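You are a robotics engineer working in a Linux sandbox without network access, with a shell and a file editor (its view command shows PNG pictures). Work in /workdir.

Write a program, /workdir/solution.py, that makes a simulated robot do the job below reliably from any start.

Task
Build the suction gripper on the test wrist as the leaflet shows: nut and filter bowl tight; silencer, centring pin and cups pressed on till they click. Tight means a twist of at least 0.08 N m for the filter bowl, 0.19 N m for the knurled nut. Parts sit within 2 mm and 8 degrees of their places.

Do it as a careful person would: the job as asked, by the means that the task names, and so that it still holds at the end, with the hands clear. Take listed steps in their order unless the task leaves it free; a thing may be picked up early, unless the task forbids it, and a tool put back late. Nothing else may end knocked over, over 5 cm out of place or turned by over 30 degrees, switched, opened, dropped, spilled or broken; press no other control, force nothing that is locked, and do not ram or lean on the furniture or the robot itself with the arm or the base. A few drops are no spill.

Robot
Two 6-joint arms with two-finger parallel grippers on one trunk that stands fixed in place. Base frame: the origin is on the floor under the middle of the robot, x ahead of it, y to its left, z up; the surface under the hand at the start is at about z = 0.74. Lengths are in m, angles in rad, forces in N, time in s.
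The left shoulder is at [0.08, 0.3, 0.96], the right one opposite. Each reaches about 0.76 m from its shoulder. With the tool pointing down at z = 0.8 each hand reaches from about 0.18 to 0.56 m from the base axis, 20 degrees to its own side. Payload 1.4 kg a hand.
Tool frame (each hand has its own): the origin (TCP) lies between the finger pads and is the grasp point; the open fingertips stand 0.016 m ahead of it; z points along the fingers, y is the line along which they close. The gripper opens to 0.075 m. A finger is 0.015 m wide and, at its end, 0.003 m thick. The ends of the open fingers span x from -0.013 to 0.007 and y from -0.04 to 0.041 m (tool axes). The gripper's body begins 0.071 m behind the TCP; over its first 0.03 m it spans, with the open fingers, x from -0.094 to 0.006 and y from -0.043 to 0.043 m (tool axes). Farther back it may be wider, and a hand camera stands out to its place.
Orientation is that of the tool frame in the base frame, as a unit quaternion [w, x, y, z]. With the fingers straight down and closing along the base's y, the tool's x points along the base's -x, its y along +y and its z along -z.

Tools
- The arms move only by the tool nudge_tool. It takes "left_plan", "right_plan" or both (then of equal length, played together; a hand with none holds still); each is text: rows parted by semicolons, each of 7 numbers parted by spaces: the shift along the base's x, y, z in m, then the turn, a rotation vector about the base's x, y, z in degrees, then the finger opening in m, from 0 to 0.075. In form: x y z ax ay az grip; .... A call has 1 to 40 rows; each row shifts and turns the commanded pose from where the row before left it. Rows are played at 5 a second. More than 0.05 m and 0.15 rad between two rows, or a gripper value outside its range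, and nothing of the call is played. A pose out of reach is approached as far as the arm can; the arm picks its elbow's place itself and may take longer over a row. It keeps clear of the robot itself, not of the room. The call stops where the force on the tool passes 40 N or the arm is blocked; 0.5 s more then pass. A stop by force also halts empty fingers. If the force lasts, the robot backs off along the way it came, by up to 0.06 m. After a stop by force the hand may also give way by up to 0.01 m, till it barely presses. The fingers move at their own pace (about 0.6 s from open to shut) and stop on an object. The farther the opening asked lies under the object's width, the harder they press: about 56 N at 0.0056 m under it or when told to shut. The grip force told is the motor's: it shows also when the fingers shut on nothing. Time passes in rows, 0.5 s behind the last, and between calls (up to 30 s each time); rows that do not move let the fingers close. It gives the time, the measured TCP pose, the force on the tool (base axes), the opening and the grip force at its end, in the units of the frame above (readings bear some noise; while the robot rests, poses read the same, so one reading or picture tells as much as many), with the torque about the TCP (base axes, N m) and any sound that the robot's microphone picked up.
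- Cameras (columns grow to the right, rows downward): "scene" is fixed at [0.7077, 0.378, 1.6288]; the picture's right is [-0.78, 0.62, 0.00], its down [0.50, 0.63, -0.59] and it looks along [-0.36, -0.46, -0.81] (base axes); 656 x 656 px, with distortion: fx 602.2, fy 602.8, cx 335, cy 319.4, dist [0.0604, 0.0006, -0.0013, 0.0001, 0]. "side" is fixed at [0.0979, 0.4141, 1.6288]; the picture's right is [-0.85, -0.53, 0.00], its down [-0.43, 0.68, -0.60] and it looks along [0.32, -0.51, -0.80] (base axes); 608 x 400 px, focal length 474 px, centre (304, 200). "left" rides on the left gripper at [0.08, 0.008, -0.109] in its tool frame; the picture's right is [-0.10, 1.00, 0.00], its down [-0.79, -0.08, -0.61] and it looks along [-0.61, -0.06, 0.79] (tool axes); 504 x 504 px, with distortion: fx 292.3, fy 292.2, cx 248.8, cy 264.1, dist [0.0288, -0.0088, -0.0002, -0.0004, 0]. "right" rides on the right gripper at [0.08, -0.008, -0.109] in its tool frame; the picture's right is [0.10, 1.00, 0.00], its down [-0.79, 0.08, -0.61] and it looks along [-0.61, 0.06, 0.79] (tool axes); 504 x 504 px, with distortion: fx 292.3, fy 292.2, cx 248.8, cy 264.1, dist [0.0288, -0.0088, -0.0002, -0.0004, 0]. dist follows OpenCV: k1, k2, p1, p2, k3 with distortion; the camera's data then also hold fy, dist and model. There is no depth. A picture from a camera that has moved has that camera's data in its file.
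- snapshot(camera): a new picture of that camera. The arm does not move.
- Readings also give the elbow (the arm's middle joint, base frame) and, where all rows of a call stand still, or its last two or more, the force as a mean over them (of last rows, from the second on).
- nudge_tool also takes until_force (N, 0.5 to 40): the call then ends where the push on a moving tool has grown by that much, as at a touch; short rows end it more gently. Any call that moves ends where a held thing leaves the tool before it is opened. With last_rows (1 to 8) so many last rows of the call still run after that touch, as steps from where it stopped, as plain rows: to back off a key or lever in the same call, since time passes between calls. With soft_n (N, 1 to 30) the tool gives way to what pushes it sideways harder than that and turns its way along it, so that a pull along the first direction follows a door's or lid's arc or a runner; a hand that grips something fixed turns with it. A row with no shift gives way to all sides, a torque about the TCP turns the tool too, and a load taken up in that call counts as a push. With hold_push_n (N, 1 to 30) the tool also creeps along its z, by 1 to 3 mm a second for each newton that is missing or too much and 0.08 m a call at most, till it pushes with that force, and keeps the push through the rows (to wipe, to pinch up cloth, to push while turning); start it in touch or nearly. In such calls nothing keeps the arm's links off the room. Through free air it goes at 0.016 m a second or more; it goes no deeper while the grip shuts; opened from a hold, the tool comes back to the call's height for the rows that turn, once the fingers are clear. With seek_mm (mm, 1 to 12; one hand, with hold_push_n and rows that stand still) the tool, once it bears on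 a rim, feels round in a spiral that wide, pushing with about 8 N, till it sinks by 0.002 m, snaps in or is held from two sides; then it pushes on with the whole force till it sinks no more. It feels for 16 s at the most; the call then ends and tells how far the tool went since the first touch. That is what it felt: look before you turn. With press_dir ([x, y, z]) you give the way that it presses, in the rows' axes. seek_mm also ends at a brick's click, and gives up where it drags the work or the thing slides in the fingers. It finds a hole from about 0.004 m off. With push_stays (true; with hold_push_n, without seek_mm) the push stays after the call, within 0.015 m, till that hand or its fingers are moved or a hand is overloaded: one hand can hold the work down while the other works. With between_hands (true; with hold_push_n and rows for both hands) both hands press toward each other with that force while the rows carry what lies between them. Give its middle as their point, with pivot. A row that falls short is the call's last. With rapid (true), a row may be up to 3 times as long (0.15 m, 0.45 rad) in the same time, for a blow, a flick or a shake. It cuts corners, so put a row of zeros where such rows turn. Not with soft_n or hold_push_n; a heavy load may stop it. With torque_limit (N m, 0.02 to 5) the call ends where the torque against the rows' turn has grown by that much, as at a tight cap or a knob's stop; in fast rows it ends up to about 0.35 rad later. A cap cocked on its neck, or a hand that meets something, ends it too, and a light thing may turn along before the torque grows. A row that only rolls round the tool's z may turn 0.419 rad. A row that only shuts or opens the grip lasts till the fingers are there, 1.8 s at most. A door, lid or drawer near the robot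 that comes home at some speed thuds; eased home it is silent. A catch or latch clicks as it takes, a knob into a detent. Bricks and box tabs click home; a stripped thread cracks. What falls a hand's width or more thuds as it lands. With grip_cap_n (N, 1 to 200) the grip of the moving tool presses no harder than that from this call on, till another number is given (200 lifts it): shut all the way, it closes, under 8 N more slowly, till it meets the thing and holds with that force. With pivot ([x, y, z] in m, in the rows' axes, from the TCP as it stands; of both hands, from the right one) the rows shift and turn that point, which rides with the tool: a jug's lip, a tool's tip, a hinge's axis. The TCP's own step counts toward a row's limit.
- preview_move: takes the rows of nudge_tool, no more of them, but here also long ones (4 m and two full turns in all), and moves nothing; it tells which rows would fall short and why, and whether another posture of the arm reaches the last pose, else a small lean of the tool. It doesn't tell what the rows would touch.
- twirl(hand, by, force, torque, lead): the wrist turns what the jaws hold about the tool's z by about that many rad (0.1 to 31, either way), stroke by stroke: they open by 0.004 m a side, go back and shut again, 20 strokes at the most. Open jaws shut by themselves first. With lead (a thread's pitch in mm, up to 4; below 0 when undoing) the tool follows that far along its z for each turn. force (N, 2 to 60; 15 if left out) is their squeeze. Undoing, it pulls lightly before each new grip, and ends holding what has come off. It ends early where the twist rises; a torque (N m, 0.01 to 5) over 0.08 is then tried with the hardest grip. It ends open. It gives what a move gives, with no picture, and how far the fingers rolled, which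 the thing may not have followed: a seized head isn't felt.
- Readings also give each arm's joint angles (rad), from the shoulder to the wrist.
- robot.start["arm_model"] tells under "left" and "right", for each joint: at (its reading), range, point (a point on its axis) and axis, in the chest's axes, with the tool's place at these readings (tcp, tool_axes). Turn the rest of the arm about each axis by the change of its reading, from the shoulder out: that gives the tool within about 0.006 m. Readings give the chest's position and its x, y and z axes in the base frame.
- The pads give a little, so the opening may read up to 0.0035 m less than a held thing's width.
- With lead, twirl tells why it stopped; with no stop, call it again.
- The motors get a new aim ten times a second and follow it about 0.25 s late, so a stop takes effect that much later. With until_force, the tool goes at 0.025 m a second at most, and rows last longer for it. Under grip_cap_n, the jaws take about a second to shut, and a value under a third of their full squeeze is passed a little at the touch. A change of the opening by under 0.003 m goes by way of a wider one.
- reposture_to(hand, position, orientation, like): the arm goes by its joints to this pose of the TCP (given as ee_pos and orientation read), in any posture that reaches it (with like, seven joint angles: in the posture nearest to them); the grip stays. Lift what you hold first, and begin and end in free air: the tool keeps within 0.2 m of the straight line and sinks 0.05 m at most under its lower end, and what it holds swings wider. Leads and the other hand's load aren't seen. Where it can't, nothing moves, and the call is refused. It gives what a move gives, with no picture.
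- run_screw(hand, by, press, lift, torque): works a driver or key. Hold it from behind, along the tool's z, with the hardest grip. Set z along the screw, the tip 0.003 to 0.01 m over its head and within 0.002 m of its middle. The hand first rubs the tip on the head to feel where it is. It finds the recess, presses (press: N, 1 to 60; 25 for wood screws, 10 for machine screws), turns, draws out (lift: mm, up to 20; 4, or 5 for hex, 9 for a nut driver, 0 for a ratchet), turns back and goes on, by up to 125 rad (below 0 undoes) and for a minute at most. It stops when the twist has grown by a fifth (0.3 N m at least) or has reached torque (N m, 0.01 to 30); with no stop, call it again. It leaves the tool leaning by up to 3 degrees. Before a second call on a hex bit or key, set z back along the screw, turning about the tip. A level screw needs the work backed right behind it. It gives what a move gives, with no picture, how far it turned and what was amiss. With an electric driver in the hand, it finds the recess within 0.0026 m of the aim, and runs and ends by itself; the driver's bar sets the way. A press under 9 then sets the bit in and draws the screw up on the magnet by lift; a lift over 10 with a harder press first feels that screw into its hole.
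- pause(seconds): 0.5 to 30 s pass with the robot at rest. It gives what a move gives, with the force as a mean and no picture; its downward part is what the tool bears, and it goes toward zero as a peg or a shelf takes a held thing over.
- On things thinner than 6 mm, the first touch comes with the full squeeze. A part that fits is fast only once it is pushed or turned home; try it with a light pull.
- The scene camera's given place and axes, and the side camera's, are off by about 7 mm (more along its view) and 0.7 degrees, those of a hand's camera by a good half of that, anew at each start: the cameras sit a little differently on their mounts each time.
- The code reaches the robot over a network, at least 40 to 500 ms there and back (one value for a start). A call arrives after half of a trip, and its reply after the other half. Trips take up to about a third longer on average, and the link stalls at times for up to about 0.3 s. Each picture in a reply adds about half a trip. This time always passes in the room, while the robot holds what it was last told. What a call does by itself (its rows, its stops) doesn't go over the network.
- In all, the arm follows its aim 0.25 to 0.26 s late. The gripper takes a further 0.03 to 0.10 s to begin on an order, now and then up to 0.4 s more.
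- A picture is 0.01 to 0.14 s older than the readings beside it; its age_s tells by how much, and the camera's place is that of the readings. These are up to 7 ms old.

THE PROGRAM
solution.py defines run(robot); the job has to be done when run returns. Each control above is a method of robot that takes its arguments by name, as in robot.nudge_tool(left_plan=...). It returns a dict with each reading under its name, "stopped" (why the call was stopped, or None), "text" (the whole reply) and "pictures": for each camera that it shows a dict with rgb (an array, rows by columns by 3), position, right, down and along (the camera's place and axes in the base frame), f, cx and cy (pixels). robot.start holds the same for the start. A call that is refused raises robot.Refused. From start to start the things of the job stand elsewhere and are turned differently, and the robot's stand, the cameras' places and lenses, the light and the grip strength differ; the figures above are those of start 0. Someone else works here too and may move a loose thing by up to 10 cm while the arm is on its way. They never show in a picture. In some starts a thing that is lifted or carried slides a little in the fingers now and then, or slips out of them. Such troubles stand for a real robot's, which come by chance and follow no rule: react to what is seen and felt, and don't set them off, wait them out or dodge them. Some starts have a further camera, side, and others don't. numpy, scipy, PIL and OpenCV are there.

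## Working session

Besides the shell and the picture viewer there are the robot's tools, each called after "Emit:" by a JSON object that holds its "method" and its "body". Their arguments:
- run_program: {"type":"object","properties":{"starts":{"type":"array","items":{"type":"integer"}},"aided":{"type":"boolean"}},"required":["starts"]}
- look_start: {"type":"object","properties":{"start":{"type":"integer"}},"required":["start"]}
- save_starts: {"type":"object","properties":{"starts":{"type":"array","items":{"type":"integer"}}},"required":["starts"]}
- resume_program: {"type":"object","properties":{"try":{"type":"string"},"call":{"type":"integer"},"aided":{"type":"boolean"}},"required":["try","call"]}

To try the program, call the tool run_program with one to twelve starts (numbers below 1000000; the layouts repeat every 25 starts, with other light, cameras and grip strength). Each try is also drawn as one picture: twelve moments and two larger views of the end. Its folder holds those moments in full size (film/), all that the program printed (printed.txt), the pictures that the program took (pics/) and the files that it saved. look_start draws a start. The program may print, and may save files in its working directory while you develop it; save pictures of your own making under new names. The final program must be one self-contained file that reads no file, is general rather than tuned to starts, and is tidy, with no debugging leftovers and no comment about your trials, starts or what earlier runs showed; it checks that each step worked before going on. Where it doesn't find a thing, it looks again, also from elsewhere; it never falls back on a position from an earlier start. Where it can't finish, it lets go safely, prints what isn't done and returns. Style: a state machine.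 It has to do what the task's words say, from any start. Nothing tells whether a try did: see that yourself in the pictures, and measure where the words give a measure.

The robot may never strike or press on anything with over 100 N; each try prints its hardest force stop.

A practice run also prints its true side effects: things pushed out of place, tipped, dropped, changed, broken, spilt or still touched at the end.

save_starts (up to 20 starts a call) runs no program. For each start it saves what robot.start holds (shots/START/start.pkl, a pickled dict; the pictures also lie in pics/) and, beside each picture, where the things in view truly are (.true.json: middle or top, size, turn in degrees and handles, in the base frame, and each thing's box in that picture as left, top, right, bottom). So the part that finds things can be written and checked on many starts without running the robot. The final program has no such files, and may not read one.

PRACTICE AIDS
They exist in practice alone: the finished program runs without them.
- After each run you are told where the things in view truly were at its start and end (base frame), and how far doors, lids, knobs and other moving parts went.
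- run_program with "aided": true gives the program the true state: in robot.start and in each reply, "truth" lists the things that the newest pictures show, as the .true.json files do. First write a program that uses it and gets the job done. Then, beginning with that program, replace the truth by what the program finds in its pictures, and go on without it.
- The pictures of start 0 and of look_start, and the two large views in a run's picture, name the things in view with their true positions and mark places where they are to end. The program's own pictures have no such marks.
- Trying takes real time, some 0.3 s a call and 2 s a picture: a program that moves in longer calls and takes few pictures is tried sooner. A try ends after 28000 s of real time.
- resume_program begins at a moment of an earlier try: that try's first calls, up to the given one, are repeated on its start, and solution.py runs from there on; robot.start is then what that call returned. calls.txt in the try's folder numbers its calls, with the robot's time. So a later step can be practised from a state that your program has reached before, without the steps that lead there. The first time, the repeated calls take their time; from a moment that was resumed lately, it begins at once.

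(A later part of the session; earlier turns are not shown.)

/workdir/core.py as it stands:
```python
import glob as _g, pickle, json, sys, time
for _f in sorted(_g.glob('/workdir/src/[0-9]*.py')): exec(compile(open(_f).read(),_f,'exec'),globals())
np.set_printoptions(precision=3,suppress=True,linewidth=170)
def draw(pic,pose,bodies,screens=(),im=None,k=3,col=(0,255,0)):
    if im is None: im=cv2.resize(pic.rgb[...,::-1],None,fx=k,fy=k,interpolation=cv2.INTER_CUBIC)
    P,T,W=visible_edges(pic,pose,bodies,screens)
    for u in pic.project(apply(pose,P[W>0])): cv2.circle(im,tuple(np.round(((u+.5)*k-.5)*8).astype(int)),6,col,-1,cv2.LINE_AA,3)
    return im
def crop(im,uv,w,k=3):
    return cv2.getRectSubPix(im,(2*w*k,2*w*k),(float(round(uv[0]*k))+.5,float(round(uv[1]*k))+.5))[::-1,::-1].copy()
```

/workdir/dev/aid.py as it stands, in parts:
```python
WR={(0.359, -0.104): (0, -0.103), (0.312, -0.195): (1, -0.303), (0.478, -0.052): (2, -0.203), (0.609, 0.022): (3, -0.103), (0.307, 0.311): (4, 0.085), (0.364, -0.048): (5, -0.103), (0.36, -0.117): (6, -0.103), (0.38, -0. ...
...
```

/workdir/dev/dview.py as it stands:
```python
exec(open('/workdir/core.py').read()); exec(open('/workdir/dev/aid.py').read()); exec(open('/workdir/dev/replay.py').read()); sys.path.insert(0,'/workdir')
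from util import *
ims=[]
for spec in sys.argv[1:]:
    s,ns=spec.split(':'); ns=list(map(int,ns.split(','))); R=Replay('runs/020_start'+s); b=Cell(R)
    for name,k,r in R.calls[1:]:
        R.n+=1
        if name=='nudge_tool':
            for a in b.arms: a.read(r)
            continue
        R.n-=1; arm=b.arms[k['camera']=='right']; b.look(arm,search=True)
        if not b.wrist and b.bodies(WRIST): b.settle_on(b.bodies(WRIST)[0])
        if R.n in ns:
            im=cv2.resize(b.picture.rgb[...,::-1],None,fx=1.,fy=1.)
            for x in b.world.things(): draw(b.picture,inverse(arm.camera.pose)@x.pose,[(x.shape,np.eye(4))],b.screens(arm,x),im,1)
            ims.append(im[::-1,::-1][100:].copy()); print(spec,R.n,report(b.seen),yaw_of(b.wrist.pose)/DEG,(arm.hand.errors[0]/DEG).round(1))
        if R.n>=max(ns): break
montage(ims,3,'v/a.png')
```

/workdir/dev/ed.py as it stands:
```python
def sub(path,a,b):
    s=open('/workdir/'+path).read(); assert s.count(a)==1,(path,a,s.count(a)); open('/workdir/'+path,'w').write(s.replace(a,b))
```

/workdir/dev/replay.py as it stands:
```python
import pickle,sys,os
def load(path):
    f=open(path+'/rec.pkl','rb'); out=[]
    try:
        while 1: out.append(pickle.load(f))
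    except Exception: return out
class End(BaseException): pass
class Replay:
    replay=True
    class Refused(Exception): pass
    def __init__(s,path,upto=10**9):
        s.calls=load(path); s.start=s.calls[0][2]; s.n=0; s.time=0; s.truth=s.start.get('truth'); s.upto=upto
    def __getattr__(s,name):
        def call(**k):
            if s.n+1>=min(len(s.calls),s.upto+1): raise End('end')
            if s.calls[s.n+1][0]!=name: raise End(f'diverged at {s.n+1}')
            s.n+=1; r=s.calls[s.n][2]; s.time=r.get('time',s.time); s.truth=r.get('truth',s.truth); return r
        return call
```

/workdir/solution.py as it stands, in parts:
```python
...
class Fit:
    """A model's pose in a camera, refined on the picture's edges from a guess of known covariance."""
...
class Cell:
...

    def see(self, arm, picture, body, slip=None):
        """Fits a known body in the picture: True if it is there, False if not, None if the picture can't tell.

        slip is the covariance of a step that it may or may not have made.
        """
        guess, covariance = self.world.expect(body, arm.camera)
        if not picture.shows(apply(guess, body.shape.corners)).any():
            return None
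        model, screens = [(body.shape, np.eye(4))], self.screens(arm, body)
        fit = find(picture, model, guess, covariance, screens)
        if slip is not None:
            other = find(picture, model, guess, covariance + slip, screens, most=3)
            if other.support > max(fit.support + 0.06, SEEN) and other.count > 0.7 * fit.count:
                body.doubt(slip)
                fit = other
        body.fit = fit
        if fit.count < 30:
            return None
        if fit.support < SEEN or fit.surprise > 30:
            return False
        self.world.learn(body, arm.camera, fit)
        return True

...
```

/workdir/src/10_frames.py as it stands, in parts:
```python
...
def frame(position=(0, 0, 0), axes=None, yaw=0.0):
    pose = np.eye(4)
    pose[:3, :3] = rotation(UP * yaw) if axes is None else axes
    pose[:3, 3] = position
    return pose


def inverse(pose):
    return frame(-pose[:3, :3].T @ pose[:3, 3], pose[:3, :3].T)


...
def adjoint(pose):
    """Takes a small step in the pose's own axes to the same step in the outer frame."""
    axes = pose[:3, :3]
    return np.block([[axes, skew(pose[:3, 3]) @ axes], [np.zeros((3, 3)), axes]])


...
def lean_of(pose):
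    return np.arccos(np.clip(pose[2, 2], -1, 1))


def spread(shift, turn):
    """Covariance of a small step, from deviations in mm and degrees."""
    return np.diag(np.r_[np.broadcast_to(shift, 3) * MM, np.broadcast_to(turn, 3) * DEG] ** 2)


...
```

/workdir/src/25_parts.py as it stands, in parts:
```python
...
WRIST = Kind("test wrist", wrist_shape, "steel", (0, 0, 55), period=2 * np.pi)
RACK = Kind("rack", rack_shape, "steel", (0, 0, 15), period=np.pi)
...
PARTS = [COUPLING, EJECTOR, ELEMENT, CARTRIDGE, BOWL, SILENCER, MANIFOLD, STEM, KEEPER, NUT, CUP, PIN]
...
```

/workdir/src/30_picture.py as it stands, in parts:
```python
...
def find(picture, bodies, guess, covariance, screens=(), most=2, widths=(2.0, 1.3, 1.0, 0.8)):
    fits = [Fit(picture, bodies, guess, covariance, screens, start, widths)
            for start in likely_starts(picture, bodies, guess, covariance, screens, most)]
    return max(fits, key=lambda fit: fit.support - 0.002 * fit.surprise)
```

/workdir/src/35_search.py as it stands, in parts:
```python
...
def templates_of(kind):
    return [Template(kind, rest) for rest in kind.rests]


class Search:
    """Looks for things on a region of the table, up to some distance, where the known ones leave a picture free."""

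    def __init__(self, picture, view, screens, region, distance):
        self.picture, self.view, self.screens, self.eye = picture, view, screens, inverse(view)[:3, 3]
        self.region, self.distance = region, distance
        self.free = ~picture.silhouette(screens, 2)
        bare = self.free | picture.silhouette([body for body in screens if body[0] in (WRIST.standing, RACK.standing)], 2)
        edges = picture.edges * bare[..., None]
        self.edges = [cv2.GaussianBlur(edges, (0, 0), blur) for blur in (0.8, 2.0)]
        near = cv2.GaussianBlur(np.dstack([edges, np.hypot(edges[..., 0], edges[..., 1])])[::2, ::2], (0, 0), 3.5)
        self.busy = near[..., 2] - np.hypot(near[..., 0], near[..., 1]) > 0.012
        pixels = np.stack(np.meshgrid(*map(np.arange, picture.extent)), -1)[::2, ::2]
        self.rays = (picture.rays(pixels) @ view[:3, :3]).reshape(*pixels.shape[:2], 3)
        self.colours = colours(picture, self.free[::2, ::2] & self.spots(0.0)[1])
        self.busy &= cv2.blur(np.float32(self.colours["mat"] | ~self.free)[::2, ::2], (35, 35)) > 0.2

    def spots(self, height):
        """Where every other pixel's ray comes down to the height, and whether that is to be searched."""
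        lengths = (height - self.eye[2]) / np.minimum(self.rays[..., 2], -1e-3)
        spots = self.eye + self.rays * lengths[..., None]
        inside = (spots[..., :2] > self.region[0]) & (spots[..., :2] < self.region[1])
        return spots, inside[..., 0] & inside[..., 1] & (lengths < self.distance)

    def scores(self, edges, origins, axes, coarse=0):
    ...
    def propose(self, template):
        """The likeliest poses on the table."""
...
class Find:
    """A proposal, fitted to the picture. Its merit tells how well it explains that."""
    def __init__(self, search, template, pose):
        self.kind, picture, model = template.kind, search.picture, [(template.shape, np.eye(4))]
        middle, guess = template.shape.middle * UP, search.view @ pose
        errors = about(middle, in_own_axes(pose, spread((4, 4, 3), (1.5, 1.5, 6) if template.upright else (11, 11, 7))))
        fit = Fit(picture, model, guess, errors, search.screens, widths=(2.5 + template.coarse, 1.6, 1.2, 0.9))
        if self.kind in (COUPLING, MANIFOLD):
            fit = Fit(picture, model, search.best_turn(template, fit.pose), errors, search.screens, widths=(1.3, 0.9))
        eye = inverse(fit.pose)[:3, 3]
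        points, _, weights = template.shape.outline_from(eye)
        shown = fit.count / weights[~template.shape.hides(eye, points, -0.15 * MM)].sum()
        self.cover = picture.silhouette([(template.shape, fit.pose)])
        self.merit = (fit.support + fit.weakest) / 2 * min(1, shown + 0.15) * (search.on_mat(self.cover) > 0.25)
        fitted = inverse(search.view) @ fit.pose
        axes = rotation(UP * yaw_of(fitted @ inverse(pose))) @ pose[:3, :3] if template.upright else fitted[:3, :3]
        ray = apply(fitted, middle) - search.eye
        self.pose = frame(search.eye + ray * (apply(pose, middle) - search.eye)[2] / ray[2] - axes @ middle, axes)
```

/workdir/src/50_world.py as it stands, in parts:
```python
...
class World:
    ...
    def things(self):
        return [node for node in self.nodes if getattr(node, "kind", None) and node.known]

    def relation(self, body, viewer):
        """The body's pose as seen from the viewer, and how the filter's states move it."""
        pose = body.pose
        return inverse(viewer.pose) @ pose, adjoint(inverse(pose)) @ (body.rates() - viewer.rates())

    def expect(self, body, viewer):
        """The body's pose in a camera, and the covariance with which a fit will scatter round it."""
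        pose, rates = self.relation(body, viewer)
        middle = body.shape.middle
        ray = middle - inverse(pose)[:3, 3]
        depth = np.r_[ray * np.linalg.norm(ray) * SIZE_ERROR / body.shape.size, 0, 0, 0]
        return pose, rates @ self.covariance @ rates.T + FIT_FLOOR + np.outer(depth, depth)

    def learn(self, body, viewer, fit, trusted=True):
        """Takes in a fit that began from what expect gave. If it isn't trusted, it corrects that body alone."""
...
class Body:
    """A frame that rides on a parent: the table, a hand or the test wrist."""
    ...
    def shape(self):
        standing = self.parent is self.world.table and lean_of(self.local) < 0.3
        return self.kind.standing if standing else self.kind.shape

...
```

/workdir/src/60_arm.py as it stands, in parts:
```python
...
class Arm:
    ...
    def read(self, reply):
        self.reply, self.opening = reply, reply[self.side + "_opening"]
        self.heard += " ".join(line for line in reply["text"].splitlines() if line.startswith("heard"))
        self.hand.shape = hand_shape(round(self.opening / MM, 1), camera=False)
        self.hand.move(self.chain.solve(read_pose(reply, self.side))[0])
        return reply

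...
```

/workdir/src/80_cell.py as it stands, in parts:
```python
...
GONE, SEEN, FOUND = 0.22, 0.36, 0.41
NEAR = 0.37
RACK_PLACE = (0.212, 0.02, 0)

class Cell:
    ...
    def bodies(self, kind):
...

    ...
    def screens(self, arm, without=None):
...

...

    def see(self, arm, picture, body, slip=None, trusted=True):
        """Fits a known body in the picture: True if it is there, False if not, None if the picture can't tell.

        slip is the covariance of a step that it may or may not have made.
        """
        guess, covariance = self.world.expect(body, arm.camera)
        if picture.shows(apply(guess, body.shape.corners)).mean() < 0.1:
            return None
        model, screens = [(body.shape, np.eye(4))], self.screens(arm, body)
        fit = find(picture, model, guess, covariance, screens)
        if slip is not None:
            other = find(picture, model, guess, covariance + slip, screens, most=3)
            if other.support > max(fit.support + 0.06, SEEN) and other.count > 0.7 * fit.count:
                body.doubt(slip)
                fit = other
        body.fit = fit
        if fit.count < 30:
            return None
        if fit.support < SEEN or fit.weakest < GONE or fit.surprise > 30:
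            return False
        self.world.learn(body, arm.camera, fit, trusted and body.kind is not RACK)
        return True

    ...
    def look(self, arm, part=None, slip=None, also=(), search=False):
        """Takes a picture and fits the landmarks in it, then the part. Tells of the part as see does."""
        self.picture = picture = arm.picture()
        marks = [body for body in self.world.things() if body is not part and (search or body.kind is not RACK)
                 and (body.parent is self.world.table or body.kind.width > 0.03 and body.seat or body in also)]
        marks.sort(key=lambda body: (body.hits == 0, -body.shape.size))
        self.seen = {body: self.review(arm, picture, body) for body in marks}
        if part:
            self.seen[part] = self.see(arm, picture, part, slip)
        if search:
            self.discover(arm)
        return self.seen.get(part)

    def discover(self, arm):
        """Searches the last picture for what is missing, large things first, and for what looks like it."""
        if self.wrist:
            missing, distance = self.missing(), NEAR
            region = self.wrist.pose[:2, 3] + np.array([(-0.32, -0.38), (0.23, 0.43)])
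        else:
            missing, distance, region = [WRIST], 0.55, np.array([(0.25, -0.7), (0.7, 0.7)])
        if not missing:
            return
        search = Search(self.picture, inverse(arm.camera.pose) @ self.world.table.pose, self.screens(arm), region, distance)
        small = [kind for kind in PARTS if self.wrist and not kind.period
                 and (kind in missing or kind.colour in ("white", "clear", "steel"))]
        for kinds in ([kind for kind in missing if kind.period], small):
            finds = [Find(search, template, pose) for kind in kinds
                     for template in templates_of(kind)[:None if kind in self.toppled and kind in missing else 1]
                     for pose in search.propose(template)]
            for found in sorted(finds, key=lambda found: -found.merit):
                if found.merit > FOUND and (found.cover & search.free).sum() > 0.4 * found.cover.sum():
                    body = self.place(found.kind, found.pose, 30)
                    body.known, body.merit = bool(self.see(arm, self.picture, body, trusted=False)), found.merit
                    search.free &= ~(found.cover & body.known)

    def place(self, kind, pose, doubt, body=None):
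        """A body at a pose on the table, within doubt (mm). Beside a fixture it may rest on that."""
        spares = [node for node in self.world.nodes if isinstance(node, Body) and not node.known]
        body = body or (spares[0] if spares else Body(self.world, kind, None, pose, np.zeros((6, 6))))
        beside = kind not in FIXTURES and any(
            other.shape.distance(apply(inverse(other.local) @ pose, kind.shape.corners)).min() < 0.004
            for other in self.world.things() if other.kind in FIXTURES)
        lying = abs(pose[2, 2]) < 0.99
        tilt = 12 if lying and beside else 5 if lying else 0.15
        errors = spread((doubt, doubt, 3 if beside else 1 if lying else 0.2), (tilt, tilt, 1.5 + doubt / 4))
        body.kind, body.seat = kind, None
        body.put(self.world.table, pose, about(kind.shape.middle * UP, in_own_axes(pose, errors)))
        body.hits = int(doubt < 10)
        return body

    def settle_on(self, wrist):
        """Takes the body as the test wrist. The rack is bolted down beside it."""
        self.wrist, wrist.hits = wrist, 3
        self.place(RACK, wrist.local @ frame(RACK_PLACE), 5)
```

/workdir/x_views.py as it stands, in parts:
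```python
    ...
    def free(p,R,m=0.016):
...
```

View /workdir/v/a.png

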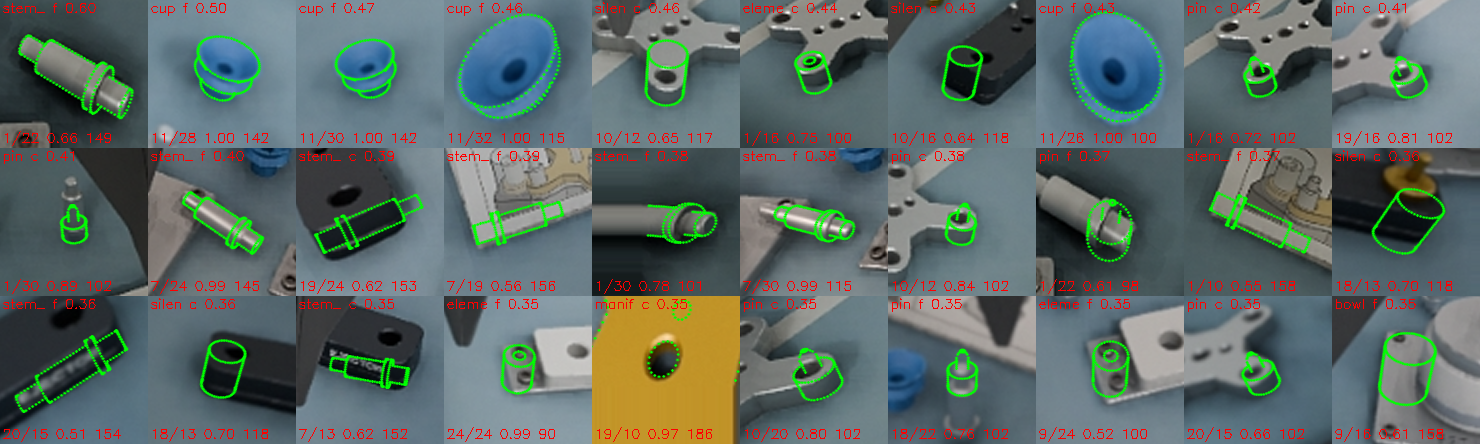

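```bash
cd /workdir && sed -i 's/yaw_of(b.wrist.pose)\/DEG/b.wrist and yaw_of(b.wrist.pose)\/DEG/' dev/dview.py && cat >> dev/dview.py <<'E'
E
sed -i 's/^ims=\[\]/ims=[]; _F=Find.__init__\ndef _f(s,se,t,p):\n    _F(s,se,t,p)\n    if t.kind is WRIST: print("  W",p[:2,3],round(s.merit,2),round(se.on_mat(s.cover),2))\nFind.__init__=_f/' dev/dview.py; export OMP_NUM_THREADS=1 OPENBLAS_NUM_THREADS=1; python dev/dview.py 20:3,6,13 14:17 9:3,22 | cut -c1-250
```

```text
  W [0.509 0.026] 0.39 0.86
  W [ 0.461 -0.278] 0.12 0.47
20:3,6,13 3  None [-0.   0.4  0.1 -0.1  0.1  0.5]
  W [0.464 0.021] 0.32 0.93
  W [ 0.438 -0.216] 0.12 0.44
20:3,6,13 6  None [-0.   0.4  0.1 -0.1  0.1  0.5]
  W [0.463 0.022] 0.33 0.92
  W [ 0.443 -0.224] 0.14 0.42
  W [0.626 0.153] 0.18 0.38
  W [0.577 0.26 ] 0.08 0.77
  W [0.58  0.462] 0.14 0.35
  W [0.659 0.473] 0.0 0.08
  W [0.433 0.013] 0.26 0.66
  W [0.422 0.424] 0.13 0.59
20:3,6,13 13  None [-0.   0.4  0.1 -0.1  0.1  0.5]
  W [ 0.492 -0.05 ] 0.56 0.7
  W [ 0.683 -0.243] 0.3 0.36
14:17 17 rack:+0.59/173/2 wris:+0.60/592/1 plat:+0.62/219/2 stem:+0.53/147/0 sile:+0.86/117/0 nut:+0.77/30/0 coup:+0.60/237/0 -89.98696267568681 [ 0.2  0.4  0.3  1.3  1.1 -0.2]
  W [ 0.45  -0.355] 0.59 1.0
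  W [0.442 0.111] 0.1 0.94
9:3,22 3  -94.40754913243524 [-0.   0.4  0.1 -0.1  0.1  0.5]
9:3,22 22 stem:+0.64/141/2 cup:+0.45/112/0 stem:+0.50/133/0 -90.17292917989244 [0.6 0.4 0.1 3.3 2.1 4.8]
```

View /workdir/v/a.png

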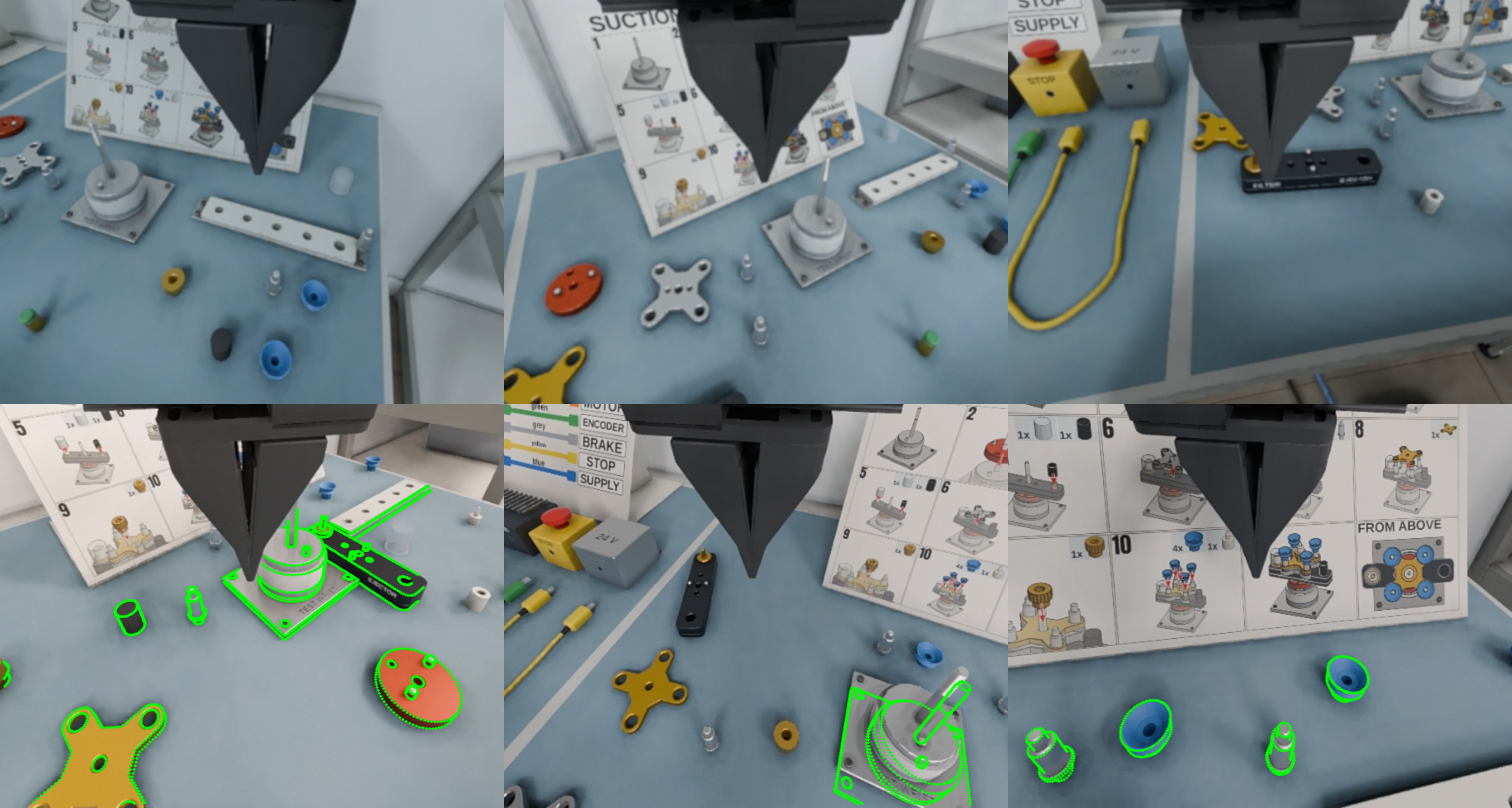

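```bash
cd /workdir
python - <<'E'
import sys; sys.path.insert(0,'dev')
from ed import sub
f='src/35_search.py'
sub(f,'''    """Looks for things on a region of the table, up to some distance, where the known ones leave a picture free."""

    def __init__(self, picture, view, screens, region, distance):
        self.picture, self.view, self.screens, self.eye = picture, view, screens, inverse(view)[:3, 3]
        self.region, self.distance = region, distance
''','''    """Looks for things on a region of the table, up to some distance, where the known ones leave a picture free.

    view is the table's pose in the camera, and doubt its covariance.
    """

    def __init__(self, picture, view, doubt, screens, region, distance):
        self.picture, self.view, self.doubt, self.screens = picture, view, doubt, screens
        self.region, self.distance, self.eye = region, distance, inverse(view)[:3, 3]
''')
sub(f,'''        inside = (spots[..., :2] > self.region[0]) & (spots[..., :2] < self.region[1])
        return spots, inside[..., 0] & inside[..., 1] & (lengths < self.distance)
''','''        return spots, self.region(spots[..., 0], spots[..., 1]) & (lengths < self.distance)
''')
sub(f,'''spread((4, 4, 3), (1.5, 1.5, 6) if template.upright else (11, 11, 7))))
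''','''spread((12, 12, 2), (1, 1, 6) if template.upright else (11, 11, 7))))
        errors += adjoint(inverse(pose)) @ search.doubt @ adjoint(inverse(pose)).T
''')
sub(f,'''        fit = Fit(picture, model, guess, errors, search.screens, widths=(2.5 + template.coarse, 1.6, 1.2, 0.9))
''','''        widths = (4, 3, 2, 1.3, 0.9) if template.coarse else (2.5, 1.6, 1.2, 0.9)
        fit = Fit(picture, model, guess, errors, search.screens, widths=widths)
''')
sub(f,'''        self.pose = frame(search.eye + ray''','''        self.fitted = fit.pose
        self.pose = frame(search.eye + ray''')
f='src/80_cell.py'
sub(f,'''    def see(self, arm, picture, body, slip=None, trusted=True):
        """Fits a known body in the picture: True if it is there, False if not, None if the picture can't tell.

        slip is the covariance of a step that it may or may not have made.
        """
''','''    def see(self, arm, picture, body, slip=None):
        """Fits a known body in the picture: True if it is there, False if not, None if the picture can't tell.

        slip is the covariance of a step that it may or may not have made.
        """
''')
sub(f,'fit, trusted and body.kind is not RACK)','fit, trusted=body.kind is not RACK)')
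s=open(f).read(); a=s.index('    def discover(self'); b=s.index('    def place(self')
s=s[:a]+'''    def on_bench(self, x, y):
        """Whether a loose part may be there: beside the test wrist, and not behind the leaflet's foot."""
        x, y = x - self.wrist.local[0, 3], y - self.wrist.local[1, 3]
        return (x > -0.32) & (x < np.where(np.abs(y - 0.015) < 0.2, 0.19, 0.25)) & (y > -0.38) & (y < 0.43)

    def search(self, arm, region, distance):
        view, rates = self.world.relation(self.world.table, arm.camera)
        return Search(self.picture, view, rates @ self.world.covariance @ rates.T, self.screens(arm), region, distance)

    def discover_wrist(self, arm):
        """Searches the last picture for the test wrist. The rack is bolted down beside it."""
        search = self.search(arm, lambda x, y: (x > 0.25) & (x < 0.7), 0.55)
        for pose in search.propose(templates_of(WRIST)[0]):
            body = self.place(WRIST, pose, 30)
            fit = find(self.picture, [(body.shape, np.eye(4))], *self.world.expect(body, arm.camera), search.screens,
                       most=4, widths=(3, 2, 1.3, 1, 0.8))
            body.known = fit.weakest > FOUND and fit.count > 300
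            if body.known:
                self.world.learn(body, arm.camera, fit, trusted=False)
                self.wrist = body
                Body(self.world, RACK, body, frame(RACK_PLACE), spread((6, 6, 0.2), (0.1, 0.1, 1)))
                return

    def discover(self, arm):
        """Searches the last picture for what is missing, large things first, and for what looks like it."""
        missing = self.missing()
        if not missing:
            return
        search = self.search(arm, self.on_bench, NEAR)
        small = [kind for kind in PARTS if not kind.period and (kind in missing or kind.colour in ("white", "steel"))]
        for kinds in ([kind for kind in missing if kind.period], small):
            finds = [Find(search, template, pose) for kind in kinds
                     for template in templates_of(kind)[:None if kind in self.toppled and kind in missing else 1]
                     for pose in search.propose(template)]
            for found in sorted(finds, key=lambda found: -found.merit):
                if found.merit > FOUND and (found.cover & search.free).sum() > 0.4 * found.cover.sum():
                    body = self.place(found.kind, found.pose, 30)
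                    fit = Fit(self.picture, [(body.shape, np.eye(4))], *self.world.expect(body, arm.camera),
                              search.screens, found.fitted, (1.3, 0.9))
                    self.world.learn(body, arm.camera, fit, trusted=False)
                    body.merit, search.free = found.merit, search.free & ~found.cover

'''+s[b:s.index('\n    def settle_on')]
s=s.replace('''        if search:
            self.discover(arm)
''','''        if search:
            self.discover(arm) if self.wrist else self.discover_wrist(arm)
''').replace('''        marks = [body for body in self.world.things() if body is not part and (search or body.kind is not RACK)
                 and (body.parent is self.world.table or body.kind.width > 0.03 and body.seat or body in also)]
        marks.sort(key=lambda body: (body.hits == 0, -body.shape.size))
''','''        marks = [body for body in self.world.things() if body is not part and (
            body.parent is self.world.table or body.seat and body.kind.period or body in also or search and body.kind is RACK)]
        marks.sort(key=lambda body: (body.kind is not WRIST and body.hits == 0, -body.shape.size))
''').replace('inverse(other.local) @ pose','inverse(other.pose) @ self.world.table.pose @ pose').replace('(0.212, 0.02, 0)','(0.214, 0.02, 0)')
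open(f,'w').write(s)
sub('src/50_world.py','''        standing = self.parent is self.world.table and lean_of(self.local) < 0.3
''','''        standing = self.kind is RACK or self.parent is self.world.table and self.local[2, 2] > 0.99
''')
for f in ('dev/dbench.py','dev/dview.py'):
    s=open(f).read().replace("        if not b.wrist and b.bodies(WRIST): b.settle_on(b.bodies(WRIST)[0])\n",""); open(f,'w').write(s)
sub('dev/dbench.py',"b.look(arm,search=True)\n","w=b.wrist; b.look(arm,search=True)\n        if not w: ev.append('W%d'%R.n if b.wrist else '')\n")
E
export OMP_NUM_THREADS=1 OPENBLAS_NUM_THREADS=1; time (ls -d runs/020_start* | xargs -P2 -n6 python dev/dbench.py)
```

```text
start2 14s [ 0.494 -0.202] [0.215 0.017] counts {} unconf 3 maxerr 3 [] EV W3
start1 34s [ 0.494 -0.302] [0.215 0.021] counts {'stem': 5} unconf 5 maxerr 2 ['stem_@(0.70 -0.09|91)'] EV W3 6+silencer@(0.37 0.03|0)0.44 10+stem_@(0.71 -0.08|93)0.42 12+silencer@(0.37 0.03|0)0.47 14-(0.37 0.03) 20+stem_@(0.70 -0.09|91)0.45 22+stem_@(0.70 -0.09|91)0.45 24+stem_@(0.70 -0.09|91)0.45 26+stem_@(0.70 -0.09|91)0.45
start20 21s [0.483 0.   ] [0.215 0.016] counts {'coupling': 0, 'body': 0, 'plate': 0} unconf 7 maxerr 15 [] EV W3 11-(0.42 0.12) 11-(0.50 0.19) 11-(0.57 0.29) 13-(0.37 0.23) 15+cup@cup(0.25 -0.10|0)0.46 15-(0.37 0.22) 15-(0.31 0.12) 24+stem@stem(0.40 0.11|0)0.56 24-(0.41 0.12) 24-(0.33 -0.02) 26+cup@cup(0.26 0.02|0)0.55 26-(0.26 0.03) 26-(0.25 -0.10)
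start10 15s [ 0.493 -0.302] [0.215 0.023] counts {} unconf 4 maxerr 2 [] EV W3 16+silencer@(0.46 -0.18|0)0.42 18-(0.46 -0.18)
start24 13s [ 0.495 -0.303] [0.215 0.023] counts {} unconf 3 maxerr 3 [] EV W3
start11 14s [ 0.493 -0.105] [0.213 0.019] counts {} unconf 2 maxerr 2 [] EV W3
start6 16s [ 0.494 -0.103] [0.215 0.017] counts {} unconf 7 maxerr 2 [] EV W3
start14 14s [ 0.493 -0.053] [0.213 0.018] counts {} unconf 6 maxerr 1 [] EV W3
start7 20s [ 0.491 -0.055] [0.215 0.019] counts {'stem': 5} unconf 4 maxerr 4 ['stem_@(0.68 0.09|88)', 'stem_@stem(0.52 -0.12|16)'] EV W3 19+stem_@(0.68 0.09|89)0.42 22+stem_@(0.68 0.09|89)0.42 24+stem_@stem(0.53 -0.12|17)0.45
start18 11s [0.491 0.047] [0.215 0.017] counts {} unconf 2 maxerr 3 [] EV W3
start9 11s [ 0.441 -0.35 ] [0.215 0.011] counts {} unconf 6 maxerr 3 [] EV W3
start19 11s [ 0.493 -0.302] [0.215 0.022] counts {} unconf 3 maxerr 2 [] EV W3
real	1m45.363s
user	3m18.715s
sys	0m4.382s
```

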